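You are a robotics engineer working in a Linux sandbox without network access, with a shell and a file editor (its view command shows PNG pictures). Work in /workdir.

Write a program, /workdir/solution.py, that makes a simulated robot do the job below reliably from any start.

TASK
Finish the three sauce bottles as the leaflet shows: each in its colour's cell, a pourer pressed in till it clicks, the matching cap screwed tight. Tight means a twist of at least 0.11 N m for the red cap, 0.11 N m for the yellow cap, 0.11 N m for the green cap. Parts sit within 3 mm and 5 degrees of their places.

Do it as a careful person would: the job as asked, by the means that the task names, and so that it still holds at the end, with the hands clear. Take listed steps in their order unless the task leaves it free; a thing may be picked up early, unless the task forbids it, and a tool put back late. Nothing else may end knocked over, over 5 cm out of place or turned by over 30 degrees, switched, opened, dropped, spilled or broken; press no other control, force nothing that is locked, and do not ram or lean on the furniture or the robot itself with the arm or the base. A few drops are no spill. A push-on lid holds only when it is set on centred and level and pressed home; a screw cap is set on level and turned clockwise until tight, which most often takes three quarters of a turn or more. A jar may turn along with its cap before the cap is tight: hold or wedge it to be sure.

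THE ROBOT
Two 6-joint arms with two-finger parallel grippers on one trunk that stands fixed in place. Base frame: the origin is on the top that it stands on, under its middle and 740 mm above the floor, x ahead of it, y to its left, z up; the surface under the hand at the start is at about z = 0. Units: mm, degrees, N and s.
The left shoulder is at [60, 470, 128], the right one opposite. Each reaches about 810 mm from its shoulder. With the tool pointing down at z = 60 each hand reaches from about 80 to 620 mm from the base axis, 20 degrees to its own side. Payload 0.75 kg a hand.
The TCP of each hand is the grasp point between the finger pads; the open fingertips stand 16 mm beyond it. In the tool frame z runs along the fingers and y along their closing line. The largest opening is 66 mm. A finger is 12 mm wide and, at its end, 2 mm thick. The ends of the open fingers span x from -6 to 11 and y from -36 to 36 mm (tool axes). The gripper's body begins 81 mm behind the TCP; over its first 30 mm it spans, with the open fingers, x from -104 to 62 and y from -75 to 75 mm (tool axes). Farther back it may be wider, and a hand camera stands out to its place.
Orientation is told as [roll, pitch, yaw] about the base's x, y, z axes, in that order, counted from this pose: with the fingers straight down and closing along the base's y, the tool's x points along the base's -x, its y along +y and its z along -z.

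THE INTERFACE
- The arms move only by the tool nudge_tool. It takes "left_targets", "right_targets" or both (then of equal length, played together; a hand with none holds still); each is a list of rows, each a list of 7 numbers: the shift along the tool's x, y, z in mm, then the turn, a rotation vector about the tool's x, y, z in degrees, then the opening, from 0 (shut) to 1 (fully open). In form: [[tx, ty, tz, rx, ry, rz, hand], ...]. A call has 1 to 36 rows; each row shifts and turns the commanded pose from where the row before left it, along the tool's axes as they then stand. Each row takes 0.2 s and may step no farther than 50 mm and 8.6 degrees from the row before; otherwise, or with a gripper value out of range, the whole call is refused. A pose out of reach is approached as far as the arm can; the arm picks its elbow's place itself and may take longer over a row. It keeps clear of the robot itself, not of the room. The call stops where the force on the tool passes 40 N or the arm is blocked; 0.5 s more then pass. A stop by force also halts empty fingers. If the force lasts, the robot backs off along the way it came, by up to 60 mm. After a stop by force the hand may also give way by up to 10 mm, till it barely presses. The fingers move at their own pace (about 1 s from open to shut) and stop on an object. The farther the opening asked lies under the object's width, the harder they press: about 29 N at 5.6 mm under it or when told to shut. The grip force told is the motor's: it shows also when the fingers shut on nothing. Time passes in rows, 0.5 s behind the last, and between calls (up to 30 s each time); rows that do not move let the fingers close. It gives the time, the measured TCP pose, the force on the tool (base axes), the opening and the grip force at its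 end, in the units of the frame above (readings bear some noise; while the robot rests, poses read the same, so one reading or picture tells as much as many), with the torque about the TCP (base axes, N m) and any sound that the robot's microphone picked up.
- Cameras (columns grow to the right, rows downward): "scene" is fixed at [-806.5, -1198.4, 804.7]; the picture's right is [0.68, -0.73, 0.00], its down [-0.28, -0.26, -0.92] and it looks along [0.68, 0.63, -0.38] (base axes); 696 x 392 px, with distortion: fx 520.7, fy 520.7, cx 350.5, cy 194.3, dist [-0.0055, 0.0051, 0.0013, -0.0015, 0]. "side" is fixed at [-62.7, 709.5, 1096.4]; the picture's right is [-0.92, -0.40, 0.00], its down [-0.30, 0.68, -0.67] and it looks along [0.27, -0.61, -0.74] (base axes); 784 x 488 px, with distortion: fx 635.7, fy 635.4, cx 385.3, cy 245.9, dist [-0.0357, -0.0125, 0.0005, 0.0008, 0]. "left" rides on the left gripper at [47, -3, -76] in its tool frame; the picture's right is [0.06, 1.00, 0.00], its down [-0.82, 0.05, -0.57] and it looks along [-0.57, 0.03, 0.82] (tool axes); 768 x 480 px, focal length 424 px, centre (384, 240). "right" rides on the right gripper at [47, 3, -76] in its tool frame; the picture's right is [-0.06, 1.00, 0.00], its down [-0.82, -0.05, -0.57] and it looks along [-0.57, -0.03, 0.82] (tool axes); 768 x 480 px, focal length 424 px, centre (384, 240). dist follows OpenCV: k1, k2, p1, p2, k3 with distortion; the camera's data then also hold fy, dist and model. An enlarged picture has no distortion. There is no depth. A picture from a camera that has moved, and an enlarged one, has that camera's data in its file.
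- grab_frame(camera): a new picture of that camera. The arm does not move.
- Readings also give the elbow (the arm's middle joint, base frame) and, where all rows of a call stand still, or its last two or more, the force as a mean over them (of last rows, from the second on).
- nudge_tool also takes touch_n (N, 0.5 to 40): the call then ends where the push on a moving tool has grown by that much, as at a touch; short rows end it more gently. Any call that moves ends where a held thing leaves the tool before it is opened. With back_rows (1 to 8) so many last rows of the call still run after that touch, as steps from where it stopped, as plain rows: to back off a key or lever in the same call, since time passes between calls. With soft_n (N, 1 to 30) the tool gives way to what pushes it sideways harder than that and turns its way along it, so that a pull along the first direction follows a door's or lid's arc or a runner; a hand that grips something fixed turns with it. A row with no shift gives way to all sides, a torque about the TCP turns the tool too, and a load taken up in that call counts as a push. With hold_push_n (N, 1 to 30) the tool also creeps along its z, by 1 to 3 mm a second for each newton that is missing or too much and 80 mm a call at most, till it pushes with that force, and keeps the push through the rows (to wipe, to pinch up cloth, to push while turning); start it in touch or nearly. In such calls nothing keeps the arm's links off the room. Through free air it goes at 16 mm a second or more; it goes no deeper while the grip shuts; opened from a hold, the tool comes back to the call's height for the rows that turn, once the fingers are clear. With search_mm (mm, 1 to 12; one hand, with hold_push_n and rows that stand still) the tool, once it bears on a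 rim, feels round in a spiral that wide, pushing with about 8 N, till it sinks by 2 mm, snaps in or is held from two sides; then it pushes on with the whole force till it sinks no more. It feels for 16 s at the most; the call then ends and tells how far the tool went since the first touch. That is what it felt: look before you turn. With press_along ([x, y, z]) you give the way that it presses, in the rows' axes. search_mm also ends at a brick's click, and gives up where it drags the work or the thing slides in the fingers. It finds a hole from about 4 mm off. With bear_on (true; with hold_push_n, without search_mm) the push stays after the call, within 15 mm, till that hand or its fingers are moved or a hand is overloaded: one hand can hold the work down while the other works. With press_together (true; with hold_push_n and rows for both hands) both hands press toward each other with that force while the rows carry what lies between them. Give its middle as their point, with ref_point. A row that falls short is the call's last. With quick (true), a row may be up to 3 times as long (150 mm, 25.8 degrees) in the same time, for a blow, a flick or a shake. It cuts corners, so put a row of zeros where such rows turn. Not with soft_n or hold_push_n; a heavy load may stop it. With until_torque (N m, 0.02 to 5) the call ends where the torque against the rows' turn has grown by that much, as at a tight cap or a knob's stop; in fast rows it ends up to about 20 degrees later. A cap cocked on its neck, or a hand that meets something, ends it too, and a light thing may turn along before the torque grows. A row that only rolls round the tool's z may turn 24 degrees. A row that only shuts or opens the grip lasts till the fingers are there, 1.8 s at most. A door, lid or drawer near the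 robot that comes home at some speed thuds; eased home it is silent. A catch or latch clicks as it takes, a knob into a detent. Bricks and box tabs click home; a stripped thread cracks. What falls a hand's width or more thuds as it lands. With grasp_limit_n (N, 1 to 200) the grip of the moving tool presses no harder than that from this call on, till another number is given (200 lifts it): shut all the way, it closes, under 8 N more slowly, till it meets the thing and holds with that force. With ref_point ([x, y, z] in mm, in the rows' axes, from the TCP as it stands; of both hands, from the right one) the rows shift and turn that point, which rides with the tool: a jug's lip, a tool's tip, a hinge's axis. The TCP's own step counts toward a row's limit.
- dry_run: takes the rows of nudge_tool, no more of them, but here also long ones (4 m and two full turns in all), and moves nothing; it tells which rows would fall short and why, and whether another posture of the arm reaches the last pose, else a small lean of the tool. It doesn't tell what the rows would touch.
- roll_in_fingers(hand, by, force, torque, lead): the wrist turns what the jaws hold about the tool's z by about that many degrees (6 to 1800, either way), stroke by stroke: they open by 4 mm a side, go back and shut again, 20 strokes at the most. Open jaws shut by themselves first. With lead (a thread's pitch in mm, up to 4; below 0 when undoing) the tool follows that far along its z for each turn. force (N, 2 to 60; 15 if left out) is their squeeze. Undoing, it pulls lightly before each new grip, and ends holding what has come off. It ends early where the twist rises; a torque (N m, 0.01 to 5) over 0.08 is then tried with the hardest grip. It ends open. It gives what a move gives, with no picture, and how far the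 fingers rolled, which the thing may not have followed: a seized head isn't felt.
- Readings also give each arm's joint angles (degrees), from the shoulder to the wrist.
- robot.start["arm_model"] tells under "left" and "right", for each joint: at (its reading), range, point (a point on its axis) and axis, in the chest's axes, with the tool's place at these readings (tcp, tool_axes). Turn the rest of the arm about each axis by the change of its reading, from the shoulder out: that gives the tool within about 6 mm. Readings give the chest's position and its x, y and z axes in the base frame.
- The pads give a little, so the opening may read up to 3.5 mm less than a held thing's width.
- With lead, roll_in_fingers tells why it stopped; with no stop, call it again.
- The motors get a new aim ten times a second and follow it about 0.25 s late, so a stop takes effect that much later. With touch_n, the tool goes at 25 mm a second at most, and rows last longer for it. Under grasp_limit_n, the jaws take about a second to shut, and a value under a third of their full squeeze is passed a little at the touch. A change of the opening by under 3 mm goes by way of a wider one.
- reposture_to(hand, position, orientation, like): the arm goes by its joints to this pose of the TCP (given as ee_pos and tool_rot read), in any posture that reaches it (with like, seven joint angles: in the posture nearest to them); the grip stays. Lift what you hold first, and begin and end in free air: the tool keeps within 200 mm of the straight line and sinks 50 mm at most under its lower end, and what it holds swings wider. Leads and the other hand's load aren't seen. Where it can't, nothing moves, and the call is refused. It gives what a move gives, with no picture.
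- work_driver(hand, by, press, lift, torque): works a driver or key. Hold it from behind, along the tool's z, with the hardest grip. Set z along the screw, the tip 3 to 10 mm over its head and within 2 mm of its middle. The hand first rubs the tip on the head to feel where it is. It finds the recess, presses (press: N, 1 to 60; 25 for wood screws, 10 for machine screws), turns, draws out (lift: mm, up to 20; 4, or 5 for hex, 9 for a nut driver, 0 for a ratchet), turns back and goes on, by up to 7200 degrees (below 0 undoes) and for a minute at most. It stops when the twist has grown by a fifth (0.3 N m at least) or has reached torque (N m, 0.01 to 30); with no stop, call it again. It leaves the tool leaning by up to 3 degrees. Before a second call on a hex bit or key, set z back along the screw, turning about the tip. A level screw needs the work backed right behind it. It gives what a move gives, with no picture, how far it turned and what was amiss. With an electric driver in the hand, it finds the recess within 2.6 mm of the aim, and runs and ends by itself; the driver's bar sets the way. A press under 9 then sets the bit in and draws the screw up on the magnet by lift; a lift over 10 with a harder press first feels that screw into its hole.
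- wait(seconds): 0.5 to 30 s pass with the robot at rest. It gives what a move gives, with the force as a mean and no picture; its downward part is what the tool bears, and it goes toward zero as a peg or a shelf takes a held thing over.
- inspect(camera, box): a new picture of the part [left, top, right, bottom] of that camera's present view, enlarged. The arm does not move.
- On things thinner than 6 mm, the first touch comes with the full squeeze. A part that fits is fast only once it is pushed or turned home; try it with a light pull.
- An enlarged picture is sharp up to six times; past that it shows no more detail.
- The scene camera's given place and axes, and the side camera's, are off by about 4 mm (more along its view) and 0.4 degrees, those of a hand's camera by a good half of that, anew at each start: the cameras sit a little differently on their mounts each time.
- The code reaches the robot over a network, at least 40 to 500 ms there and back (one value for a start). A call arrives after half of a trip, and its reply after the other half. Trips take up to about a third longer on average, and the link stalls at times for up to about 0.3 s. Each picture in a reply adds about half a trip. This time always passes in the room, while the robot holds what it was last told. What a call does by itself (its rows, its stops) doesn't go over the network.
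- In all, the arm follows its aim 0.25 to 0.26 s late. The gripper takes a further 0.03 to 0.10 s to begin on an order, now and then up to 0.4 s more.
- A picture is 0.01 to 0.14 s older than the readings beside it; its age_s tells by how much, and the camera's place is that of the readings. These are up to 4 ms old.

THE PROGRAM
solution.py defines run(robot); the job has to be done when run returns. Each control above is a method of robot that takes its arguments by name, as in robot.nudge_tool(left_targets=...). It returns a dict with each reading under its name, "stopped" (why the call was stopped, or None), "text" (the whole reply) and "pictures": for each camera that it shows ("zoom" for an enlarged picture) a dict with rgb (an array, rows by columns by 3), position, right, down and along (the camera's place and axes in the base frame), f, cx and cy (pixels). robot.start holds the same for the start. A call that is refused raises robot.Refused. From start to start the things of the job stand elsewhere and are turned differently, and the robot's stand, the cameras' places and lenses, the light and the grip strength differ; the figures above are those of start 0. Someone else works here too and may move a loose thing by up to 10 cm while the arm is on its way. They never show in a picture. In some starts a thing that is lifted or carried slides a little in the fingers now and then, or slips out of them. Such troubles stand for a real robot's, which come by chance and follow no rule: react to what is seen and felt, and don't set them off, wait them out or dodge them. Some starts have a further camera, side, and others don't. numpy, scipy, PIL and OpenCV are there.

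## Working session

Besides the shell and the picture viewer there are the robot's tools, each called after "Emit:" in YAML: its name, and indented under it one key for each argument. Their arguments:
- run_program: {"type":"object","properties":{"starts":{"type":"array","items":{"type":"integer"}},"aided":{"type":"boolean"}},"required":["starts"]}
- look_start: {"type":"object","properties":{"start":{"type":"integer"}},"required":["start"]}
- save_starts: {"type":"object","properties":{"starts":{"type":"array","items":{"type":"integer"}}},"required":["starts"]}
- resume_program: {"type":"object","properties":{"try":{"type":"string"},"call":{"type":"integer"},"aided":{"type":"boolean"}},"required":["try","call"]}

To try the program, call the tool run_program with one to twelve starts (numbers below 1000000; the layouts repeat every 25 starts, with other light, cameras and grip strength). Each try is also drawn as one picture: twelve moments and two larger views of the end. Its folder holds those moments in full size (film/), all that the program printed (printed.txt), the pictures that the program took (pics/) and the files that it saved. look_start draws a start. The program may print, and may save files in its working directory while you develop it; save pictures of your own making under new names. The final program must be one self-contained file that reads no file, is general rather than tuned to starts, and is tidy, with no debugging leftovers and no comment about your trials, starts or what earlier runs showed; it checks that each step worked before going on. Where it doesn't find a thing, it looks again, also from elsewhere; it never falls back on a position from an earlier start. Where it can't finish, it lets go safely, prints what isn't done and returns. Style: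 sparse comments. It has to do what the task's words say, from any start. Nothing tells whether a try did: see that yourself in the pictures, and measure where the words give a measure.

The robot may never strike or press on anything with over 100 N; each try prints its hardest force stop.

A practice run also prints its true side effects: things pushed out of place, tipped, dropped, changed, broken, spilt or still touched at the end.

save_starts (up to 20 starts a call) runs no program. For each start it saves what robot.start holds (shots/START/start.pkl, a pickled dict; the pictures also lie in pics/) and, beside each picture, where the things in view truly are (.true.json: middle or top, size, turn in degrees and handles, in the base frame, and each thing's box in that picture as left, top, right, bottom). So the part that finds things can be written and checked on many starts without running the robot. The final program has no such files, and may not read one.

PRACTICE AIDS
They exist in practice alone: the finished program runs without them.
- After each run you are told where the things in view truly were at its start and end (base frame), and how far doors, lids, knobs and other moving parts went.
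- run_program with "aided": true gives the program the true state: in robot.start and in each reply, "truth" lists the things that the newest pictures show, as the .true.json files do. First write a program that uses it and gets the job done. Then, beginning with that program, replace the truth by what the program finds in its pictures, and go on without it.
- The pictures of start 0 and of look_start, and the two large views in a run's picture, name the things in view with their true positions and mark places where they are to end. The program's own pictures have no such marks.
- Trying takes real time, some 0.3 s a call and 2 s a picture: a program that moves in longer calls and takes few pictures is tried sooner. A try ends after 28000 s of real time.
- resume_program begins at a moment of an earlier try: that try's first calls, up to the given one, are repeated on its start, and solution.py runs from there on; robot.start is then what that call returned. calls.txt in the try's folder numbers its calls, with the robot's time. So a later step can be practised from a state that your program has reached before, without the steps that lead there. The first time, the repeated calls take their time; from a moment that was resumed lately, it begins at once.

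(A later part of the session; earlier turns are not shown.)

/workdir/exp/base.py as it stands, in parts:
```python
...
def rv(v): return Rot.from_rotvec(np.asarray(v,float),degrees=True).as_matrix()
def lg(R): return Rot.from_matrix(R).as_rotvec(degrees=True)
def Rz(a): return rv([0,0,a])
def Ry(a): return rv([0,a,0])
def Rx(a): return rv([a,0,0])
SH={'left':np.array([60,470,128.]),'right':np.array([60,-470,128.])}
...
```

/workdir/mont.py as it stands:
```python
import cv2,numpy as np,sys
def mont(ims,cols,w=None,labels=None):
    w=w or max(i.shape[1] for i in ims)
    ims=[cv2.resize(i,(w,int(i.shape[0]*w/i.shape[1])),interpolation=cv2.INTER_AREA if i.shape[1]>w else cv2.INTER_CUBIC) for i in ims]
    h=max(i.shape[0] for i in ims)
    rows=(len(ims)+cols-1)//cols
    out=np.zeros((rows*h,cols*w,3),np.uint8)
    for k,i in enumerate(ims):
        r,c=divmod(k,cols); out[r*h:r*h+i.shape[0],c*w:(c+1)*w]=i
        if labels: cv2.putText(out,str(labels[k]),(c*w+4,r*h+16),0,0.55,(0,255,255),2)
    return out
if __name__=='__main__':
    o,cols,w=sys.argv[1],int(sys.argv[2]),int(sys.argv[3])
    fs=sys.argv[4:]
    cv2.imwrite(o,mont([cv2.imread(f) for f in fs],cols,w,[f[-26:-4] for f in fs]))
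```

View /workdir/v/a.png

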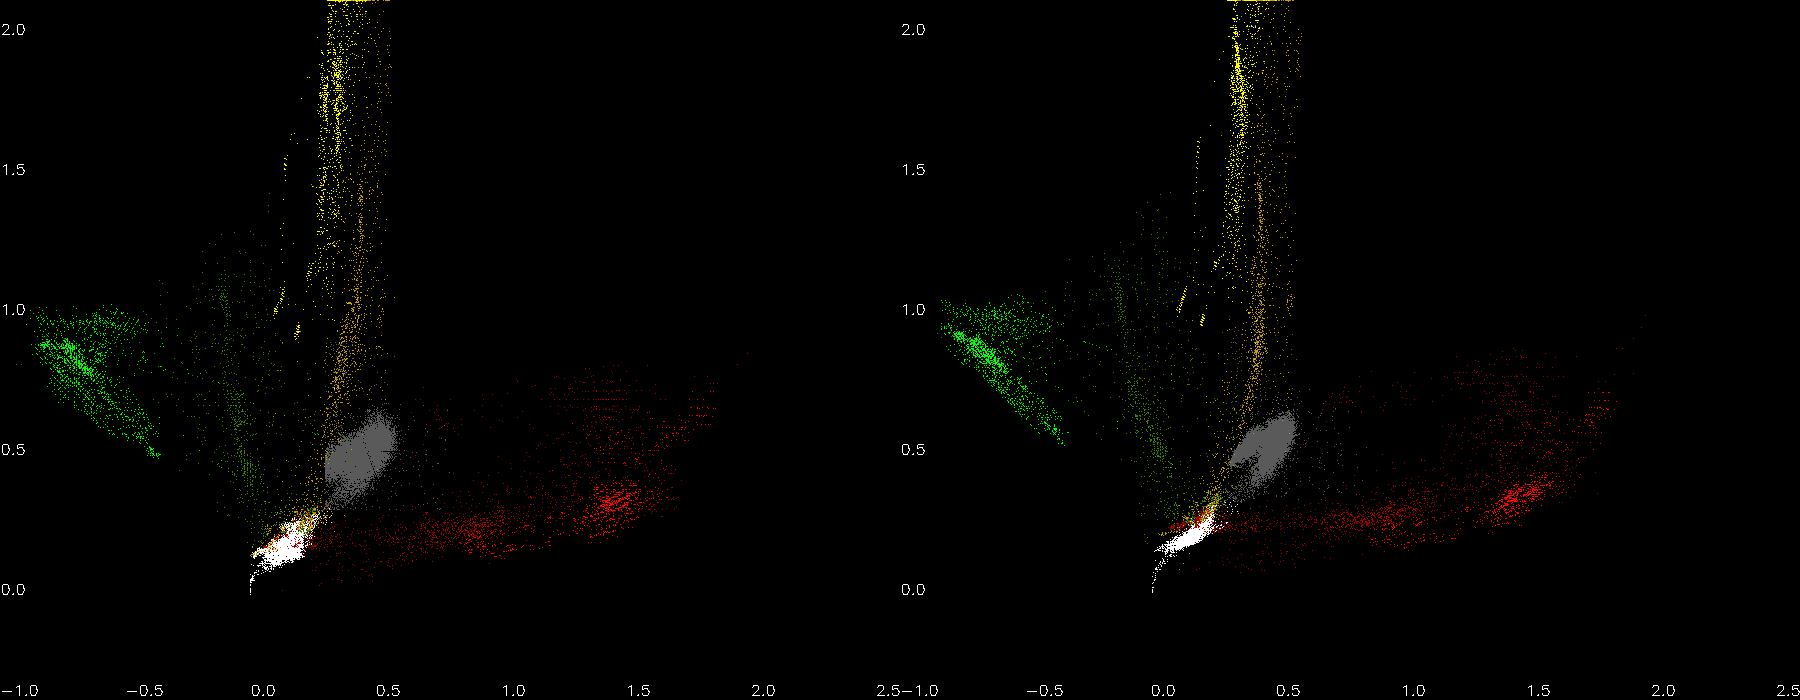

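```bash
cd /workdir; cat > exp/cal1.py <<'E'
import sys; sys.path.insert(0,'/workdir/exp'); sys.path.insert(0,'/workdir')
from base import *
from scipy.optimize import least_squares
from mont import mont
def labels(rgb):
    im=cv2.GaussianBlur(rgb.astype(np.float32),(0,0),0.8)+1
    r,g,b=im.transpose(2,0,1); u=np.log((r+3)/(g+3)); v=np.log((g+10)/(b+10))
    L=np.zeros(u.shape,np.uint8)
    L[(u+v<0.58)]=4
    L[(u>0.68)&(u>v+.2)]=1
    L[(v>0.8)&(u>0.03)&(v>u+.35)]=2
    L[(u<0.03)&(v-u>0.35)&(v>0.2)]=3
    L[(im.max(2)<62)&(L!=3)&(L!=1)|(im.max(2)<25)]=5
    return L
MARKS=[(c,np.array([[x-18,y-5.5,46],[x+18,y-5.5,46],[x+18,y+5.5,46],[x-18,y+5.5,46.]])) for c,x in((1,-76),(2,0),(3,76)) for y in(-35,35)]
def edges():
    P=[];T=[];C=[]
    for c,q in MARKS:
        for i in range(4):
            a,b=q[i],q[(i+1)%4]; n=9 if i%2==0 else 3
            for t in (np.arange(n)+1)/(n+1):
                P.append(a+(b-a)*t); T.append(np.cross(b-a,[0,0,1])/np.linalg.norm(b-a)); C.append(c)
    q=np.array([[-116,-44,46],[116,-44,46],[116,44,46],[-116,44,46.]])
    for i in range(4):
        a,b=q[i],q[(i+1)%4]; n=24 if i%2==0 else 12
        for t in (np.arange(n)+.5)/n:
            P.append(a+(b-a)*t); T.append(np.cross(b-a,[0,0,1])/np.linalg.norm(b-a)); C.append(4)
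    return np.array(P),np.array(T),np.array(C)
EP,EN,EC=edges()
def proj(P,c,R,pic):
    d=(P-c)@R; return d[:,:2]/d[:,2:]*pic['f']+[pic['cx']-.5,pic['cy']-.5]
def samp(im,xy,inter=cv2.INTER_LINEAR,bv=0): return cv2.remap(im,xy[...,0].astype(np.float32),xy[...,1].astype(np.float32),inter,borderValue=bv)
def measure(rgb,L,c,R,pic,W):
    p=proj(EP,c,R,pic); t=proj(EP+np.cross([0,0,1],EN)*.5,c,R,pic)-p; n=np.c_[t[:,1],-t[:,0]]; n/=np.linalg.norm(n,axis=1)[:,None]
    n*=np.sign(((proj(EP+EN*.5,c,R,pic)-p)*n).sum(1))[:,None]
    ts=np.arange(-W-4,W+4.1,1.)
    l=samp(L,p[:,None]+n[:,None]*ts[None,:,None],cv2.INTER_NEAREST,9)
    ins=(l==EC[:,None])*1.; out=np.where(EC[:,None]==4,l==0,l==4)*1.
    sc=np.stack([ins[:,k-4:k-1].sum(1)+out[:,k+2:k+5].sum(1)+.1*(ins[:,k-1]-ins[:,k+1])-.02*abs(ts[k]) for k in range(4,len(ts)-4)],1)
    ok=sc.max(1)>4.5; t0=ts[4+sc.argmax(1)]
    ok&=~((EC==4)&(((c-EP)*EN).sum(1)>0))
    s=np.arange(-3,3.01,.25); pr=samp(rgb,p[:,None]+n[:,None]*(t0[:,None]+s)[...,None])
    a,b=pr[:,:3].mean(1),pr[:,-3:].mean(1); w=((pr-b[:,None])*(a-b)[:,None]).sum(2)/(((a-b)**2).sum(1)[:,None]+1)
    e=t0-3.125+np.clip(w,0,1).sum(1)*.25
    return ok,p+n*e[:,None],n
def fit(rgb,pic,c,R):
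    L=labels(rgb); rf=rgb.astype(np.float32)
    best=None
    tm=np.zeros((480+160,768+160,3),np.float32)
    for k in (1,2,3): tm[80:-80,80:-80,k-1]=(L==k)*1.-(L==4)*.15-(L==0)*.3
    for ro in range(-6,7,2):
        R1=R@Rz(ro); T=np.zeros((480,768,3),np.float32)
        for k,q in MARKS:
            col=[0,0,0]; col[k-1]=1; cv2.fillConvexPoly(T,proj(q,c,R1,pic).round().astype(np.int32),col)
        m=cv2.matchTemplate(cv2.resize(tm,None,fx=.5,fy=.5),cv2.resize(T,None,fx=.5,fy=.5),cv2.TM_CCORR)
        _,v,_,xy=cv2.minMaxLoc(m)
        if best is None or v>best[0]: best=(v,R1,np.array(xy)*2-80)
    _,R1,sh=best; P=np.concatenate([q for k,q in MARKS]); tgt=proj(P,c,R1,pic)+sh
    x=least_squares(lambda x:(proj(P,c,R1@rv(x),pic)-tgt).ravel(),np.zeros(3)).x; R=R1@rv(x)
    for W in (14,8,4,2,2):
        ok,e,n=measure(rf,L,c,R,pic,W)
        f=lambda x:np.r_[((proj(EP,c+x[:3],R@rv(x[3:6]),pic)-e)*n).sum(1)[ok]+x[6]*(EC[ok]<4),x[:3]/30,x[3:6]/6,x[6]]
        r=least_squares(f,np.zeros(7),loss='soft_l1',f_scale=.1*W); c=c+r.x[:3]; R=R@rv(r.x[3:6])
    res=r.fun[:-7]; cov=np.linalg.inv(r.jac.T@r.jac)*.4**2
    return c,R,ok,e,n,np.sqrt(np.mean(res**2)),np.sqrt(np.diag(cov)),r.x[6]
if __name__=='__main__':
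  for d in sys.argv[1:]:
    log,truth=pickle.load(open(d+'/log.pkl','rb'))
    cad=[t for t in truth if 'caddy' in t['name']][0]; Rc=Rz(cad['yaw']); pc=np.array(cad['centre'])*[1,1,0]
    out=[]
    for e in log:
        pic=e['pic']; rgb=cv2.imdecode(e['png'],1)[...,::-1].copy()
        C=np.c_[pic['right'],pic['down'],pic['along']]; C=Rot.from_matrix(C).as_matrix()
        c,R,ok,ed,n,rms,sd,bias=fit(rgb,pic,Rc.T@(pic['position']-pc),Rc.T@C)
        c=Rc@c+pc; R=Rc@R; dR=R@C.T; tcp=c+dR@(e['mp']-pic['position'])
        e.update(tc=c,tC=R,C=C,ok=ok,ed=ed,n=n,rms=rms,sd=sd); del e['png']; out.append(e)
        if d==sys.argv[1]: print(e['side'][0],ok.sum(),'%.2f %.2f'%(rms,bias),sd[:3].max().round(1),'dR',lg(dR).round(1),'dtcp',(tcp-e['mp']).round(1),'q',e['q'].round())
    pickle.dump((out,pc,Rc),open(d+'/fit.pkl','wb'))
E
python3 exp/cal1.py runs/004_start21 runs/004_start3 runs/004_start11
```

```text
l 170 0.37 -0.20 0.9 dR [-2.3  0.4  2. ] dtcp [-8.2 -0.5  0.9] q [ 62.  32.   0.  36.   0. 112.  62.]
r 126 0.27 0.10 2.6 dR [-2.7 -3.1 -1.4] dtcp [-8.6  6.4  6.9] q [ 49.   2.   0.  73.   0. 105.  49.]
l 160 0.34 -0.12 0.5 dR [-2.6  1.3  2.7] dtcp [-4.9 -0.5  1.1] q [65. 30.  0. 56. -2. 80. 68.]
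l 186 0.39 -0.27 0.9 dR [-2.2  2.7  2.8] dtcp [-3.9 -2.   3.3] q [ 64.  13.   0.  81.  -8.  68. -56.]
l 177 0.23 -0.21 1.2 dR [-2.4  2.9  2.4] dtcp [-7.  -1.9  4.3] q [ 67. -14.   0.  99.  -6.  70.   9.]
l 157 0.47 -0.15 0.6 dR [-2.2  3.6  2.4] dtcp [-0.3 -1.9  1.8] q [ 58.  38.   0.  42.   2.  91. -98.]
l 177 0.25 -0.14 0.8 dR [-2.4  2.5  2.5] dtcp [-6.2 -1.  -0.3] q [ 77.   6.   0.  83. -15.  76.  36.]
l 189 0.37 -0.33 1.2 dR [-2.4  2.9  2.3] dtcp [-4.7 -1.8  3.5] q [ 64.   1.   0.  86. -12.  68. -57.]
l 186 0.38 -0.33 1.0 dR [-2.5  3.   2.4] dtcp [-3.5 -1.7  5.9] q [ 57.  -7.   0.  95.  -2.  63. -50.]
l 154 0.34 -0.11 0.5 dR [-2.6  1.3  2.8] dtcp [-5.1 -0.3  0.9] q [66. 27.  0. 61. -4. 78. 82.]
l 175 0.26 -0.12 0.6 dR [-2.6  2.4  2.5] dtcp [-4.3  1.7 -1.9] q [ 81.  13.   0.  83. -20.  64.  92.]
l 155 0.30 -0.09 0.7 dR [-2.6  2.2  3.1] dtcp [-3.5 -1.5  2.4] q [66. 12.  0. 85.  2. 60. 40.]
l 159 0.33 -0.14 0.7 dR [-2.4  1.2  3.3] dtcp [-4.7 -0.8  2.2] q [62. 20.  0. 75.  9. 65. 94.]
l 180 0.28 -0.16 0.7 dR [-2.6  2.2  2.9] dtcp [-4.9 -1.4  3.5] q [64.  4.  0. 88.  4. 64. 39.]
l 156 0.36 -0.22 0.9 dR [-2.1  3.1  2.6] dtcp [-0.8 -2.1  6.5] q [ 52.  14.   0.  75.  11.  70. -92.]
l 178 0.40 -0.22 0.8 dR [-2.3  1.1  2.4] dtcp [-7.1 -1.7  3.1] q [59. 32.  0. 45. 13. 94. 35.]
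l 190 0.30 -0.19 0.9 dR [-2.4  1.1  2.3] dtcp [-7.9  0.4  0.9] q [66. 27.  0. 49.  5. 91. 96.]
l 176 0.28 -0.29 1.0 dR [-2.1  2.6  2.1] dtcp [-0.6 -2.5  6.5] q [ 46.  20.   0.  58.  12.  93. -79.]
l 168 0.36 -0.15 0.7 dR [-2.4  0.9  2.3] dtcp [-6.4 -1.5  0.3] q [ 64.  37.   0.  38.  -1. 103.  26.]
l 176 0.26 -0.24 0.8 dR [-2.1  1.5  2.4] dtcp [-7.2 -2.   2.2] q [64. 24.  0. 51.  8. 94. 51.]
l 161 0.22 -0.11 0.8 dR [-2.5  1.4  2. ] dtcp [-7.   1.  -2.2] q [ 77.  25.   0.  52. -15.  85. 114.]
l 181 0.41 -0.20 0.9 dR [-2.3  3.1  2.6] dtcp [-1.5 -2.1  4.1] q [ 56.  17.   0.  72.   0.  71. -81.]
l 169 0.42 -0.21 1.1 dR [-2.1  2.9  2.7] dtcp [-3.9 -1.7  3.7] q [ 62.  10.   0.  80.  -5.  68. -92.]
l 179 0.30 -0.24 0.9 dR [-2.1  2.9  2.5] dtcp [ 0.1 -2.2  7. ] q [  44.   13.    0.   73.   16.   75. -113.]
r 186 0.21 0.06 0.8 dR [-0.  -3.8 -0.4] dtcp [-8.   8.8  4. ] q [ 81.   4.   0.  83. -18.  84. 102.]
r 180 0.21 0.06 1.0 dR [-2.5 -2.3 -0.3] dtcp [-8.4  0.8  4.4] q [ 49. -25.   0. 113.  11.  68.  31.]
r 166 0.23 0.11 0.6 dR [-1.3 -4.1 -0.5] dtcp [-8.4  2.9  2.9] q [ 69.   9.   0.  81. -11.  89.  27.]
r 192 0.22 0.09 0.8 dR [-1.2 -3.6 -0.7] dtcp [-8.5  5.6  2.9] q [67. -4.  0. 88. -4. 84. 67.]
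r 180 0.22 -0.01 1.1 dR [-2.1 -3.2 -0.9] dtcp [-3.2 -2.4  9.9] q [ 61. -22.   0. 106. -15.  70. -57.]
r 179 0.21 0.08 0.8 dR [-0.8 -3.8 -0.7] dtcp [-8.   7.7  3.7] q [72. -2.  0. 84. -9. 85. 89.]
r 161 0.57 -0.14 1.7 dR [-2.  -5.1 -0.2] dtcp [-2.9 -0.8  7.9] q [ 61.  16.   0.  79. -12.  80. -79.]
r 131 0.26 -0.00 1.3 dR [-1.8 -4.  -1.2] dtcp [-8.9  0.5  6.9] q [ 67.  17.   0.  62. -15.  98. -18.]
r 123 0.28 0.05 0.7 dR [-2.1 -3.8 -0.6] dtcp [-5.5 -0.1  6.4] q [ 67.  23.   0.  68. -11.  87. -24.]
r 178 0.34 -0.05 1.8 dR [-2.6 -4.2 -1.3] dtcp [-8.4  0.6  6.4] q [ 60.  25.   0.  52.  -5. 111. -29.]
r 181 0.29 0.09 0.6 dR [-1.6 -3.7 -0.3] dtcp [-8.7  3.4  2.6] q [61. 11.  0. 78.  1. 84. 48.]
r 146 0.42 0.04 0.7 dR [-3.  -1.4  0.1] dtcp [ 5.8 -3.8  1.4] q [  46.   14.    0.   80.   12.   76. -108.]
r 180 0.22 -0.01 1.0 dR [-2.6 -2.8 -1. ] dtcp [-5.8 -2.8  6.7] q [ 54. -17.   0.  98.  -2.  78. -27.]
r 126 0.23 0.15 0.7 dR [-0.6 -3.8  0.5] dtcp [-8.1  8.4  4.8] q [ 69.  -9.   0. 109. -17.  54. 108.]
r 170 0.26 0.11 0.7 dR [-2.1 -2.5  0.4] dtcp [-8.7  0.6  3.5] q [ 57. -23.   0. 123.   5.  52.  24.]
r 165 0.42 -0.00 0.6 dR [-2.  -3.5 -0.2] dtcp [-8.7  2.4  1.9] q [56. 14.  0. 77.  9. 82. 42.]
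r 204 0.27 -0.09 1.1 dR [-3.7 -1.1 -0.5] dtcp [-1.6 -8.   3.2] q [ 28. -17.   0. 102.  21.  79. -82.]
r 188 0.23 0.09 0.7 dR [-1.2 -3.4 -0.2] dtcp [-8.4  5.8  3.2] q [66. -7.  0. 98. -4. 69. 70.]
r 191 0.23 0.09 0.8 dR [-1.  -4.  -1.5] dtcp [-11.4   6.2   1.9] q [ 69.  26.   0.  44.  -7. 112.  67.]
r 191 0.26 0.12 0.7 dR [-1.1 -3.8 -0.5] dtcp [-8.2  6.2  3.2] q [67.  5.  0. 83. -6. 84. 74.]
r 180 0.21 -0.06 1.1 dR [-3.9 -0.7 -0.3] dtcp [ 1.2 -7.8  2.9] q [  22.   -9.    0.   94.   25.   78. -106.]
r 186 0.24 0.11 0.8 dR [-1.1 -3.7 -0.6] dtcp [-8.4  6.6  2.9] q [68.  7.  0. 78. -4. 83. 78.]
```

```bash
cd /workdir; cat > exp/cal2.py <<'E'
from cal1 import *
np.set_printoptions(linewidth=200,suppress=True)
def axes(side,q):
    s=-1 if side=='left' else 1
    A=Rz(s*q[0]); B=A@Ry(q[1]); e=SH[side]+B@[60,0,300]
    C=B@Ry(q[3]-90); w=e+C@[300,0,0]; D=C@Rx(q[4]); E=D@Ry(q[5])
    P=np.array([SH[side],SH[side],e,w,w,w]); W=np.array([[0,0,1],A[:,1],A[:,1],C[:,0],D[:,1],E[:,0]])
    F=E@Rx(q[6]*s)
    ms=[(0.8,SH[side]+B@[20,0,200],2),(0.32,e+C@[100,0,0],3),(0.41,e+C@[250,0,0],4),(0.12,w+E@[45,0,0],5),(0.55,w+F@[125,0,15],6)]
    tau=np.array([sum(np.cross(c-P[j],[0,0,-9.81*m])@W[j] for m,c,k in ms if k>j) for j in range(6)])/1000
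    return P,W,tau
def model(e,dq,he,base=np.zeros(6)):
    P,W,tau=e['ax']; c=e['pic']['position']+e['mR']@he[:3]; R=e['mR']@rv(he[3:6])@e['mR'].T@e['C']
    for j in range(5,-1,-1):
        D=rv(W[j]*dq[j]); c=P[j]+D@(c-P[j]); R=D@R
    D=rv(base[3:]); c=P[0]+D@(c-P[0])+base[:3]; R=D@R
    return c,R
def solve(d,side,feat,prior,show=True):
    out,pc,Rc=pickle.load(open(d+'/fit.pkl','rb'))
    E=[e for e in out if e['side']==side and e['rms']<.5 and e['ok'].sum()>120]
    for e in E:
        e['ax']=axes(side,e['q']); P,W,tau=e['ax']
        J=np.c_[np.cross(W,e['mp']-P)*np.pi/180,W].T
        e['lag']=np.linalg.solve(J,np.r_[e['cp']-e['mp'],lg(e['cR']@e['mR'].T)])
    def f(x):
        R2=Rc@Rz(x[2]); p2=pc+[x[0],x[1],0]; r=[]
        for e in E:
            c,R=model(e,feat(e,x[16:]),x[3:9],x[9:15])
            r.append((((proj(EP,R2.T@(c-p2),R2.T@R,e['pic'])-e['ed'])*e['n']).sum(1)+x[15]*(EC<4))[e['ok']])
        return np.r_[np.concatenate(r),x/np.r_[.3,.3,.3,[1.5]*3,[.25]*3,[BS]*3,[BS/5]*3,1,prior]*3]
    r=least_squares(f,np.zeros(16+len(prior)),loss='soft_l1',f_scale=1.); x=r.x
    R2=Rc@Rz(x[2]); p2=pc+[x[0],x[1],0]; er=[]
    for e in E:
        c,R=model(e,feat(e,x[16:]),x[3:9],x[9:15]); c=Rc@R2.T@(c-p2)+pc; R=Rc@R2.T@R
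        D=e['tC']@R.T; t=pc+[0,0,46]; er.append(np.r_[e['tc']+D@(t-c)-t,lg(D)])
    print(d[-7:],side[0],'rms %.2f'%np.sqrt(np.mean(r.fun**2)),'err',np.std(er,0).round(2),'cad',x[:3].round(1),'he',x[3:9].round(1),'\n      ',x[16:].round(2),x[9:15].round(1) if BS>.1 else '')
    return E,np.array(er)
BS=.01
if __name__=='__main__':
  ds=['runs/004_start21','runs/004_start3','runs/004_start11']
  for name,feat,prior in [('off',lambda e,x:x,[3]*6),('off+tau',lambda e,x:x[:6]+x[6:]*e['ax'][2],[3]*6+[.01,1,1,5,5,5]),
     ('off+tau+lag',lambda e,x:x[:6]+x[6:12]*e['ax'][2]+x[12:]*np.tanh(e['lag']/.15),[3]*6+[.01,1,1,5,5,5]+[1]*6)]:
    print(name)
    for d in ds:
      for s in SH: solve(d,s,feat,np.array(prior,float))
E
cd exp; ln -sf ../runs runs; time python3 cal2.py
```

```text
off
start21 l rms 0.89 err [0.4  0.57 0.79 0.16 0.64 0.13] cad [ 0.1 -2.7 -0.5] he [-0.3 -0.2 -0.8  0.5 -0.2 -1.9] 
       [ 0.5   0.31 -0.84 -2.68 -0.09 -0.12] 
start21 r rms 0.61 err [0.45 0.47 0.99 0.29 0.5  0.11] cad [-0.  -0.1  0.4] he [ 5.4  2.9 -5.8 -0.   0.2 -0. ] 
       [ 1.39  0.54 -0.64 -3.29  0.24  1.32] 
_start3 l rms 1.24 err [0.7  1.25 1.27 0.27 0.86 0.38] cad [ 0.  -0.   0.5] he [-6.3 -2.9  8.4 -0.2  0.2 -2. ] 
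       [ 0.03 -1.43  1.25  0.81  0.44 -0.02] 
_start3 r rms 0.94 err [0.46 0.56 1.   0.24 0.31 0.08] cad [-0.1 -5.   0.3] he [-0.8 -0.3  3.6  0.2  0.1 -0. ] 
       [ 0.94  0.12 -0.47 -3.4   1.3  -4.46] 
start11 l rms 1.20 err [0.58 0.77 0.9  0.32 0.47 0.28] cad [-0.   1.6 -0.7] he [ 1.4  1.8 -2.  -0.1 -0.4  0.9] 
       [-0.57  0.98 -0.64  1.38 -0.46  0.08] 
start11 r rms 0.54 err [0.51 0.41 1.   0.19 0.55 0.08] cad [-0.  -0.5  0.4] he [-1.6  0.4  3.2 -0.1 -0.   0. ] 
       [ 0.49  0.39 -0.56 -0.63  0.17 -0.17] 
off+tau
start21 l rms 1.11 err [0.35 0.6  0.82 0.18 0.63 0.13] cad [ 0.1 -5.3 -0.7] he [-0.2 -0.5  1.1  0.4 -0.2 -1.8] 
       [ 0.41  0.63 -1.32 -2.7  -0.18 -0.06  0.   -0.03  0.03 -0.07  0.63 -0.18] 
start21 r rms 0.60 err [0.42 0.48 0.96 0.32 0.47 0.1 ] cad [0.1 0.3 0.4] he [ 5.6  2.8 -5.3 -0.   0.2 -0. ] 
       [ 1.4   0.59 -0.95 -3.28  0.27  1.28  0.   -0.    0.06  0.04  0.09 -3.6 ] 
_start3 l rms 1.20 err [0.73 1.06 1.29 0.29 0.82 0.34] cad [-0.1  2.   0.7] he [-5.9 -3.1  4.7 -0.2  0.2 -2.2] 
       [ 0.14 -0.94  5.23  0.81  0.28 -0.01 -0.   -0.04 -1.12  0.44  0.59  5.16] 
_start3 r rms 0.62 err [0.46 0.61 1.07 0.29 0.23 0.09] cad [-0.1 -2.5  0.5] he [-0.2 -0.7  5.5  0.1 -0.1  0. ] 
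       [ 1.07  0.69 -1.19 -3.39  1.46 -4.62  0.   -0.06  0.04  0.09  0.32 -1.08] 
start11 l rms 1.09 err [0.64 0.77 1.17 0.3  0.46 0.28] cad [-0.   0.1 -0.8] he [ 1.3  2.  -0.1 -0.1 -0.4  0.9] 
       [-0.77  1.05 -2.43  1.53 -0.39  0.07  0.   -0.04  0.5  -0.55 -0.67 -0.75] 
start11 r rms 0.51 err [0.5  0.4  1.   0.19 0.49 0.08] cad [0.1 0.1 0.4] he [-1.3  0.2  2.6 -0.1 -0.1  0. ] 
       [ 0.51  0.76  0.38 -0.63  0.1  -0.12 -0.   -0.03 -0.32 -0.21  0.35 -0.81] 
off+tau+lag
start21 l rms 1.04 err [0.35 0.6  0.86 0.17 0.63 0.13] cad [ 0.1 -4.9 -0.7] he [-0.2 -0.2  1.6  0.4 -0.2 -1.8] 
       [ 0.39  0.42 -1.43 -2.64 -0.19 -0.08 -0.   -0.02  0.1  -0.26  0.51 -0.41  0.03  0.    0.02  0.04  0.02 -0.02] 
start21 r rms 0.60 err [0.44 0.44 0.97 0.33 0.47 0.09] cad [0.1 0.3 0.4] he [ 5.7  2.9 -5.4 -0.   0.2 -0. ] 
       [ 1.4   0.61 -1.16 -3.28  0.3   1.26 -0.    0.    0.11 -0.02  0.06 -3.85  0.01 -0.01 -0.01  0.02 -0.02 -0.  ] 
_start3 l rms 1.17 err [0.68 1.11 1.41 0.3  0.8  0.33] cad [-0.1  2.1  0.7] he [-5.8 -3.2  4.1 -0.2  0.1 -2.3] 
       [ 0.11 -0.74  6.73  0.85  0.13  0.02  0.   -0.08 -1.51  0.38  0.9   2.75  0.09  0.06  0.03  0.08 -0.    0.08] 
_start3 r rms 0.51 err [0.45 0.57 1.03 0.32 0.24 0.1 ] cad [-0.  -1.4  0.7] he [-0.1 -0.7  5.5  0.2 -0.1 -0. ] 
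       [ 1.11  0.85 -2.28 -3.42  1.53 -4.84  0.   -0.05  0.28 -0.08  0.19 -0.12 -0.   -0.    0.02  0.05  0.03  0.01] 
start11 l rms 1.02 err [0.55 0.74 1.06 0.31 0.49 0.26] cad [ 0.  -0.  -0.6] he [ 1.   1.8  0.5 -0.1 -0.3  0.7] 
       [-0.8   0.83 -3.24  1.57 -0.29  0.06  0.   -0.    0.72 -0.66 -0.66 -1.98  0.05 -0.    0.03  0.07 -0.02  0.01] 
start11 r rms 0.50 err [0.5  0.4  1.01 0.2  0.49 0.08] cad [0.  0.  0.4] he [-1.3  0.3  2.8 -0.1 -0.1  0. ] 
       [ 0.52  0.72  0.26 -0.66  0.13 -0.1   0.   -0.03 -0.29 -0.18  0.35 -0.75  0.   -0.    0.01  0.03  0.01 -0.  ] 
real	4m29.124s
user	6m9.453s
sys	0m0.914s
```

```bash
cd /workdir/exp; cat > cal3.py <<'E'
from cal2 import axes
from cal1 import *
np.set_printoptions(linewidth=200,suppress=True)
def skew(v): return np.array([[0,-v[2],v[1]],[v[2],0,-v[0]],[-v[1],v[0],0]])
def load(d,side):
    out,pc,Rc=pickle.load(open(d+'/fit.pkl','rb'))
    E=[e for e in out if e['side']==side and e['rms']<.5 and e['ok'].sum()>120]
    for e in E:
        e['ax']=P,W,tau=axes(side,e['q'])
        J=np.c_[np.cross(W,e['mp']-P)*np.pi/180,W].T; e['J']=J
        e['lag']=np.linalg.solve(J,np.r_[e['cp']-e['mp'],lg(e['cR']@e['mR'].T)])
        dR=e['tC']@e['C'].T; tcp=e['tc']+dR@(e['mp']-e['pic']['position'])
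        e['y']=np.r_[tcp-e['mp'],lg(dR)]
        def f(x):
            D=rv(x[3:]); c=tcp+x[:3]+D@(e['tc']-tcp)
            return ((proj(EP,Rc.T@(c-pc),Rc.T@D@e['tC'],e['pic'])-e['ed'])*e['n']).sum(1)[e['ok']]
        A=np.stack([(f(np.eye(6)[i]*.01)-f(np.zeros(6)))/.01 for i in range(6)],1)
        cov=np.linalg.inv(A.T@A)*1.**2+np.diag([.15]*3+[.05]*3)**2
        e['Wt']=np.linalg.cholesky(np.linalg.inv(cov)).T
        k=np.pi/180
        e['cad']=np.c_[np.eye(6)[:,:2],np.r_[np.cross([0,0,k],e['mp']-pc),0,0,1]]
        e['tool']=np.kron(np.eye(2),e['mR'])
        e['base']=np.block([[np.eye(3),-skew(e['mp']-SH[side])*k],[np.zeros((3,3)),np.eye(3)]])
    return E
def fitlin(E,cols,prior):
    A=np.vstack([e['Wt']@cols(e) for e in E]); y=np.concatenate([e['Wt']@e['y'] for e in E])
    H=A.T@A+np.diag(1/np.array(prior,float)**2); x=np.linalg.solve(H,A.T@y)
    res=np.array([e['y']-cols(e)@x for e in E])
    return x,np.sqrt(np.diag(np.linalg.inv(H))),np.sqrt(np.mean((A@x-y)**2)),res
if __name__=='__main__':
  D={(d,s):load('runs/004_start%d'%d,s) for d in (21,3,11) for s in SH}
  pickle.dump(D,open('D.pkl','wb'))
  M={'off':(lambda e:np.c_[e['cad'],e['J']],[.3]*3+[3]*6),
   'off+tool':(lambda e:np.c_[e['cad'],e['J'],e['tool']],[.3]*3+[3]*6+[5]*3+[3]*3),
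   'off+tool+tau':(lambda e:np.c_[e['cad'],e['J'],e['tool'],(e['J']*e['ax'][2])[:,1:]],[.3]*3+[3]*6+[5]*3+[3]*3+[1,1,5,5,5]),
   'off+tool+base':(lambda e:np.c_[e['cad'],e['J'],e['tool'],e['base']],[.3]*3+[3]*6+[5]*3+[3]*3+[10]*3+[2]*3),
   'off+tool+lag':(lambda e:np.c_[e['cad'],e['J'],e['tool'],e['J']*np.tanh(e['lag']/.15)],[.3]*3+[3]*6+[5]*3+[3]*3+[1]*6),}
  for n,(c,p) in M.items():
    print(n)
    for k,E in D.items():
        x,sd,chi,res=fitlin(E,c,p); print(k[0],k[1][0],'chi %.2f'%chi,res.std(0).round(1),x[3:].round(1))
E
OMP_NUM_THREADS=1 python3 cal3.py
```

```text
off
21 l chi 3.36 [3.1 2.1 1.7 0.5 1.  0.3] [ 0.8 -0.  -0.5 -2.8 -0.3 -0.1]
21 r chi 7.48 [5.2 2.9 2.2 0.4 0.7 0.3] [ 1.8 -0.  -0.1 -3.5 -0.7 -0.6]
3 l chi 7.21 [2.6 4.  2.4 0.5 0.8 0.4] [ 0.8 -0.3  0.7  0.2  0.8  0.2]
3 r chi 2.06 [1.1 1.1 1.6 0.2 0.2 0.1] [ 1.1  0.8 -1.  -3.5  1.5 -4.3]
11 l chi 3.95 [1.9 1.4 1.9 0.2 0.6 0.3] [-1.   0.5 -0.4  1.8 -0.7 -0.1]
11 r chi 2.81 [0.9 1.4 1.7 0.3 0.6 0.1] [ 0.5  0.8 -0.9 -0.7  0.4 -0.7]
off+tool
21 l chi 1.70 [1.4 0.9 1.4 0.3 0.4 0.2] [ 0.6  0.2 -0.7 -2.7 -0.1 -0.1  0.9  1.  -1.1  0.5 -0.5 -1.8]
21 r chi 2.00 [1.6 1.5 2.6 0.4 0.4 0.1] [ 1.5  0.7 -0.8 -3.4  0.2  2.4  6.6  2.7 -5.5  0.  -0.  -1.4]
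3 l chi 2.93 [3.  0.8 2.4 0.3 0.8 0.4] [-0.1 -1.1  1.1  1.   0.5 -0.1 -5.7 -1.1  6.1 -0.2  0.2 -2.1]
3 r chi 1.27 [1.1 0.8 1.8 0.2 0.3 0.1] [ 1.2  0.2 -0.8 -3.5  1.3 -1.1 -1.1 -0.6  4.9  0.2  0.  -3.6]
11 l chi 2.70 [1.4 1.4 1.5 0.3 0.4 0.3] [-0.8  0.9 -0.7  1.6 -0.5  0.   1.1  2.2 -1.1  0.  -0.5  1.5]
11 r chi 1.51 [1.1 1.  1.9 0.3 0.4 0.1] [ 0.5  0.5 -0.7 -0.7  0.2 -0.8 -0.7  0.3  3.3 -0.1 -0.3  0.3]
off+tool+tau
21 l chi 1.64 [1.5 1.  1.3 0.2 0.4 0.1] [ 0.6 -0.4  0.  -2.6 -0.2 -0.1  1.   1.1  0.7  0.5 -0.5 -1.7  0.  -0.2 -0.4  0.8 -1.3]
21 r chi 1.97 [1.6 1.5 2.6 0.4 0.4 0.1] [ 1.5  0.8 -1.4 -3.4  0.3  2.4  6.7  2.6 -5.4  0.  -0.  -1.4 -0.   0.1 -0.1 -0.1 -2.3]
3 l chi 2.67 [2.8 0.9 2.4 0.3 0.8 0.3] [-0.  -0.3  3.   0.9  0.4 -0.1 -5.7 -1.2  2.2 -0.2  0.2 -2.2 -0.1 -0.6  0.7 -0.6  6.1]
3 r chi 1.10 [0.9 1.1 1.7 0.3 0.3 0.1] [ 1.2  0.8 -1.8 -3.4  1.6 -1.9 -0.8 -0.7  6.1  0.2 -0.1 -3.  -0.   0.1  0.1  0.6  0.7]
11 l chi 2.55 [1.3 1.5 1.5 0.3 0.4 0.3] [-0.9  0.7 -2.1  1.7 -0.4 -0.   1.   2.2  1.4 -0.  -0.5  1.4  0.   0.4 -0.7  0.3 -0.7]
11 r chi 1.44 [1.  1.  1.7 0.3 0.4 0.1] [ 0.5  0.9  1.3 -0.7  0.  -0.7 -0.4  0.3  2.1 -0.1 -0.3  0.3 -0.  -0.6 -0.5  0.6 -1.3]
off+tool+base
21 l chi 1.44 [1.7 0.7 1.2 0.2 0.5 0.1] [ 0.6  0.9 -1.  -2.8  0.1 -0.   0.2  0.9 -2.   0.5 -0.3 -2.1 -3.3  1.3 -5.1 -0.5 -0.8  0.3]
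21 r chi 1.29 [1.6 0.8 1.7 0.3 0.5 0.1] [ 0.8  0.7 -0.7 -3.1  0.2  0.4  5.5  2.9 -6.  -0.1  0.3  1.2 -3.   1.8 -3.5 -0.2 -1.2  0.3]
3 l chi 2.43 [2.  1.  1.5 0.2 0.6 0.3] [-0.6 -0.1  1.4  0.7 -0.2 -0.1 -5.  -1.   7.7  0.1  0.1 -2.7  6.8  5.2 10.3  0.2 -0.6 -0.3]
3 r chi 0.93 [1.1 0.7 1.6 0.2 0.3 0.1] [ 0.5 -0.3 -0.8 -3.4  1.7 -2.  -0.7 -0.6  3.1  0.1  0.  -2.5 -2.1  6.4 -4.  -0.3 -0.3  0.2]
11 l chi 1.94 [1.7 1.1 1.4 0.2 0.5 0.2] [-0.   0.3 -0.9  1.3 -0.   0.2  0.2  2.  -2.3  0.  -0.3  0.8 -5.3 -4.1 -9.2  0.4 -1.1 -0. ]
11 r chi 1.15 [1.1 0.7 1.6 0.2 0.4 0.1] [ 0.1  0.9 -0.6 -0.5  0.2 -0.5 -1.1  0.7  2.8 -0.2 -0.1  0.5 -2.1  1.8 -1.7  0.3 -1.   0.1]
off+tool+lag
21 l chi 1.66 [1.4 0.9 1.3 0.3 0.4 0.2] [ 0.6  0.2 -0.7 -2.6 -0.2 -0.1  0.8  1.1 -1.2  0.5 -0.5 -1.7  0.   0.   0.   0.   0.   0. ]
21 r chi 1.99 [1.6 1.5 2.6 0.4 0.4 0.1] [ 1.5  0.7 -0.8 -3.4  0.3  2.3  6.7  2.7 -5.5  0.  -0.  -1.2 -0.  -0.  -0.  -0.  -0.  -0. ]
3 l chi 2.86 [2.9 0.8 2.3 0.3 0.8 0.4] [-0.1 -1.   1.   1.   0.5 -0.1 -5.8 -1.   5.7 -0.2  0.2 -2.1  0.1  0.   0.   0.1  0.   0. ]
3 r chi 1.23 [1.1 0.9 1.8 0.2 0.3 0.1] [ 1.2  0.3 -0.9 -3.5  1.4 -1.1 -1.  -0.7  4.9  0.2 -0.  -3.7 -0.  -0.   0.  -0.   0.  -0. ]
11 l chi 2.65 [1.4 1.4 1.5 0.3 0.4 0.3] [-0.8  1.  -0.8  1.6 -0.5  0.   1.1  2.3 -1.   0.  -0.6  1.5  0.  -0.   0.   0.   0.   0. ]
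11 r chi 1.50 [1.1 1.  1.8 0.3 0.4 0.1] [ 0.5  0.5 -0.7 -0.7  0.3 -0.6 -0.6  0.3  3.5 -0.1 -0.3  0.1 -0.   0.   0.   0.   0.   0. ]
```

```bash
cd /workdir/exp; cat > cal4.py <<'E'
from cal1 import *
np.set_printoptions(linewidth=200,suppress=True)
ism=EC<4; cx=np.where(ism,np.round(EP[:,0]/76)*76,0); cy=np.where(ism,np.sign(EP[:,1])*35,0)
def res(e,x,g,pc,Rc):
    P=EP.copy()
    P[:,0]+=ism*(cx/76*g[0]+(EP[:,0]-cx)/18*g[1]); P[:,1]+=ism*(cy/35*g[2]+(EP[:,1]-cy)/5.5*g[3]); P[:,2]+=ism*g[4]
    P[:,1]+=~ism*EP[:,1]/44*g[12]
    d=(P-Rc.T@(e['tc']+x[:3]-pc))@(Rc.T@e['tC']@rv(x[3:])); u=d[:,:2]/d[:,2:]; r2=(u**2).sum(1)[:,None]
    p=u*(1+g[5]/100*r2+g[13]/100*r2**2)*(424.5+g[6]+np.array([0,g[11]]))+[383.5+g[7],239.5+g[8]]
    return (((p-e['ed'])*e['n']).sum(1)+g[9]*ism+g[10]*~ism)[e['ok']]
for s in (21,3,11):
  out,pc,Rc=pickle.load(open('runs/004_start%d/fit.pkl'%s,'rb'))
  for side in SH:
    E=[e for e in out if e['side']==side and e['rms']<.55 and e['ok'].sum()>120]
    g=np.zeros(14); X=np.zeros((len(E),6))
    for it in range(6):
        H=np.eye(14)/np.array([1,1,1,1,1,5,10,10,10,1,1,3,1,3.])**2*.09; b=-H@g; keep=[]; ss=[]
        for e,x in zip(E,X):
            r=res(e,x,g,pc,Rc); w=1/np.sqrt(1+(r/.3)**2)
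            A=np.stack([(res(e,x+np.eye(6)[i]*.01,g,pc,Rc)-r)/.01 for i in range(6)],1)*w[:,None]
            B=np.stack([(res(e,x,g+np.eye(14)[i]*.01,pc,Rc)-r)/.01 for i in range(14)],1)*w[:,None]
            Ai=np.linalg.pinv(A); Bp=B-A@Ai@B; H+=Bp.T@Bp; b-=Bp.T@(r*w); keep.append((Ai,B,r*w)); ss.append(np.median(abs(r)))
        dg=np.linalg.solve(H,b); g+=dg
        for x,(Ai,B,r) in zip(X,keep): x-=Ai@(r+B@dg)
        if it==0: s0=np.mean(ss)
    print(s,side[0],'%.3f->%.3f'%(s0,np.mean(ss)),g.round(2))
print('sd',np.sqrt(np.diag(np.linalg.inv(H))*.09).round(2))
print('pitch halfw ymark halfh z k1 f cx cy bias obias fy W k2')
E
OMP_NUM_THREADS=1 python3 cal4.py
```

```text
21 l 0.253->0.110 [ 0.18  0.06 -0.43 -0.01  0.9   0.05 -0.81 -0.14 -2.33 -0.25  0.55  0.92 -0.24  0.2 ]
21 r 0.136->0.097 [ 0.3   0.08 -0.37  0.03  0.52  0.28 -0.32  0.44 -1.23 -0.06  0.31  0.14 -0.38 -0.15]
3 l 0.181->0.097 [ 0.12  0.03 -0.46 -0.01  0.8   0.02 -0.45  0.28 -1.54 -0.17  0.37  0.4  -0.26  0.04]
3 r 0.169->0.104 [ 0.25  0.13 -0.41  0.09  0.43  0.17 -0.42  0.15 -1.13 -0.3   0.31  0.48 -0.35 -0.14]
11 l 0.196->0.100 [ 0.18  0.02 -0.43 -0.03  0.79 -0.28 -0.22  0.05 -1.05 -0.12  0.44 -0.02 -0.25  0.57]
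11 r 0.137->0.098 [ 0.27  0.07 -0.42  0.04  0.37  0.08  0.34  0.35  0.1  -0.13  0.3   0.15 -0.49 -0.25]
sd [0.04 0.02 0.03 0.02 0.09 0.24 1.29 0.26 1.98 0.03 0.11 1.02 0.06 0.35]
pitch halfw ymark halfh z k1 f cx cy bias obias fy W k2
```

```bash
cd /workdir/exp; sed -i 's/y-5.5,46\]/y-5.5,46.6]/g; s/y+5.5,46\]/y+5.5,46.6]/g; s/y+5.5,46\.\]/y+5.5,46.6]/g; s/for y in(-35,35)/for y in(-34.5,34.5)/; s/+x\[6\]\*(EC\[ok\]<4),x\[:3\]\/30,x\[3:6\]\/6,x\[6\]\]/+x[6]*(EC[ok]<4)+x[7]*(EC[ok]==4),x[:3]\/30,x[3:6]\/6,x[6:]]/; s/np.zeros(7)/np.zeros(8)/; s/r.fun\[:-7\]/r.fun[:-8]/' cal1.py; grep -n "^MARKS" cal1.py; export OMP_NUM_THREADS=1; python3 cal1.py runs/004_start21 runs/004_start3 runs/004_start11 | head -5; python3 cal3.py | head -28
```

```text
15:MARKS=[(c,np.array([[x-18,y-5.5,46.6],[x+18,y-5.5,46.6],[x+18,y+5.5,46.6],[x-18,y+5.5,46.6]])) for c,x in((1,-76),(2,0),(3,76)) for y in(-34.5,34.5)]
l 171 0.18 -0.27 0.8 dR [-2.5  1.7  1.9] dtcp [-2.6  0.4  0.9] q [ 62.  32.   0.  36.   0. 112.  62.]
r 126 0.18 -0.01 1.9 dR [-2.1 -2.5 -1.2] dtcp [-4.7  4.5  4.1] q [ 49.   2.   0.  73.   0. 105.  49.]
l 160 0.16 -0.22 0.4 dR [-2.8  2.5  2.6] dtcp [-1.6 -0.1  1.6] q [65. 30.  0. 56. -2. 80. 68.]
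l 186 0.19 -0.33 0.6 dR [-2.6  2.9  2.8] dtcp [-3.2 -2.5  1.2] q [ 64.  13.   0.  81.  -8.  68. -56.]
l 177 0.18 -0.28 1.1 dR [-2.8  3.2  2.2] dtcp [-3.6 -1.9  1.8] q [ 67. -14.   0.  99.  -6.  70.   9.]
off
21 l chi 3.73 [1.7 2.4 0.4 0.4 0.4 0.3] [ 1.   0.  -0.5 -3.1 -0.3 -0. ]
21 r chi 7.41 [3.3 2.8 0.7 0.3 0.4 0.2] [ 1.5  0.1 -0.3 -3.2 -0.4 -0.7]
3 l chi 8.32 [3.4 4.1 1.5 0.4 0.3 0.4] [ 0.9 -0.3  0.7  0.1  0.8  0.2]
3 r chi 2.09 [1.4 1.1 0.8 0.1 0.2 0. ] [ 1.   0.8 -1.  -3.3  1.7 -3.9]
11 l chi 3.52 [1.1 1.3 0.5 0.1 0.1 0.3] [-0.8  0.6 -0.4  1.6 -0.6 -0. ]
11 r chi 3.41 [2.1 1.3 0.5 0.2 0.1 0.1] [ 0.4  0.9 -1.  -0.5  0.5 -0.7]
off+tool
21 l chi 1.20 [0.7 0.4 0.4 0.1 0.2 0.2] [ 0.7  0.  -0.6 -2.8 -0.2 -0.  -0.5  1.   1.   0.5 -0.3 -2.1]
21 r chi 0.85 [0.3 0.5 0.7 0.1 0.1 0. ] [ 1.4  0.6 -0.8 -3.3  0.3  0.9  4.8  2.8 -4.9 -0.   0.3  0.3]
3 l chi 2.57 [1.4 0.7 0.9 0.1 0.4 0.4] [ 0.1 -1.1  1.1  0.8  0.5 -0.  -6.7 -0.9  6.9 -0.1  0.4 -2.4]
3 r chi 0.95 [0.5 0.4 0.5 0.1 0.1 0.1] [ 1.1  0.2 -0.8 -3.3  1.4 -1.7 -2.2 -0.7  4.8  0.1  0.3 -2.7]
11 l chi 2.13 [1.1 0.7 0.7 0.1 0.3 0.3] [-0.8  0.8 -0.6  1.5 -0.6  0.1 -0.4  1.9  0.2  0.  -0.3  1. ]
11 r chi 0.47 [0.1 0.3 0.2 0.  0.  0. ] [ 0.5  0.3 -0.5 -0.6  0.1 -0.  -2.4  0.7  4.4 -0.1  0.1 -0.1]
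off+tool+tau
21 l chi 1.11 [0.6 0.6 0.4 0.1 0.2 0.1] [ 0.7 -0.6 -0.6 -2.8 -0.2 -0.  -0.5  1.   3.3  0.5 -0.2 -2.   0.1  0.  -0.6  0.6 -0.3]
21 r chi 0.80 [0.4 0.5 0.7 0.1 0.1 0. ] [ 1.4  0.8 -1.5 -3.3  0.3  1.1  4.8  2.6 -5.6 -0.1  0.4  0.1 -0.   0.2 -0.2 -0.5 -0.9]
3 l chi 2.27 [1.2 0.9 0.9 0.1 0.4 0.3] [ 0.1 -0.4  3.   0.8  0.4  0.  -6.7 -0.9  3.1 -0.1  0.4 -2.5 -0.1 -0.5  0.7 -0.7  4.8]
3 r chi 0.91 [0.6 0.5 0.5 0.1 0.1 0. ] [ 1.   1.  -1.8 -3.3  1.6 -2.3 -2.  -0.9  4.4  0.   0.2 -2.2 -0.1  0.1 -0.3 -0.   0.4]
11 l chi 1.99 [1.  0.8 0.5 0.1 0.3 0.3] [-0.8  0.6 -2.3  1.6 -0.4  0.  -0.5  1.9  2.1  0.  -0.3  1.   0.   0.4 -0.5  0.1 -1.9]
11 r chi 0.44 [0.2 0.2 0.2 0.  0.1 0. ] [ 0.4  0.6 -0.6 -0.6  0.1 -0.1 -2.3  0.7  3.4 -0.1  0.1 -0.  -0.   0.  -0.3 -0.2  0.2]
off+tool+base
21 l chi 0.80 [0.4 0.4 0.2 0.  0.1 0.1] [ 0.6  0.3 -1.  -2.7  0.2 -0.  -1.2  0.9 -0.4  0.5 -0.1 -2.  -2.7  1.1 -5.9 -0.5 -0.1  0.3]
21 r chi 0.48 [0.3 0.2 0.4 0.  0.1 0. ] [ 0.7  0.4 -0.6 -3.1  0.2  0.4  4.6  2.7 -4.4 -0.1  0.4  1.  -2.4  2.1  0.7 -0.3 -0.3  0.3]
3 l chi 2.04 [0.7 0.8 0.4 0.1 0.1 0.3] [-0.5 -0.6  1.5  0.8 -0.1 -0.1 -5.8 -0.6  8.7  0.   0.2 -2.5  7.4  3.9 11.3  0.1  0.4 -0.2]
3 r chi 0.36 [0.2 0.2 0.2 0.  0.  0. ] [ 0.5 -0.3 -0.7 -3.4  1.6 -1.9 -1.2 -0.8  4.   0.1  0.1 -2.6 -0.9  6.2  0.3 -0.3  0.6  0.2]
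11 l chi 1.76 [0.7 0.7 0.3 0.1 0.2 0.2] [-0.1  0.2 -0.9  1.5 -0.1  0.1 -1.   1.8 -1.3 -0.  -0.2  0.8 -4.7 -3.4 -7.8  0.3 -0.3 -0.1]
11 r chi 0.40 [0.1 0.2 0.2 0.  0.  0. ] [ 0.1  0.2 -0.4 -0.6  0.1 -0.  -2.3  0.7  4.7 -0.1  0.  -0.  -1.6  1.7  1.  -0.1 -0.   0.1]
```

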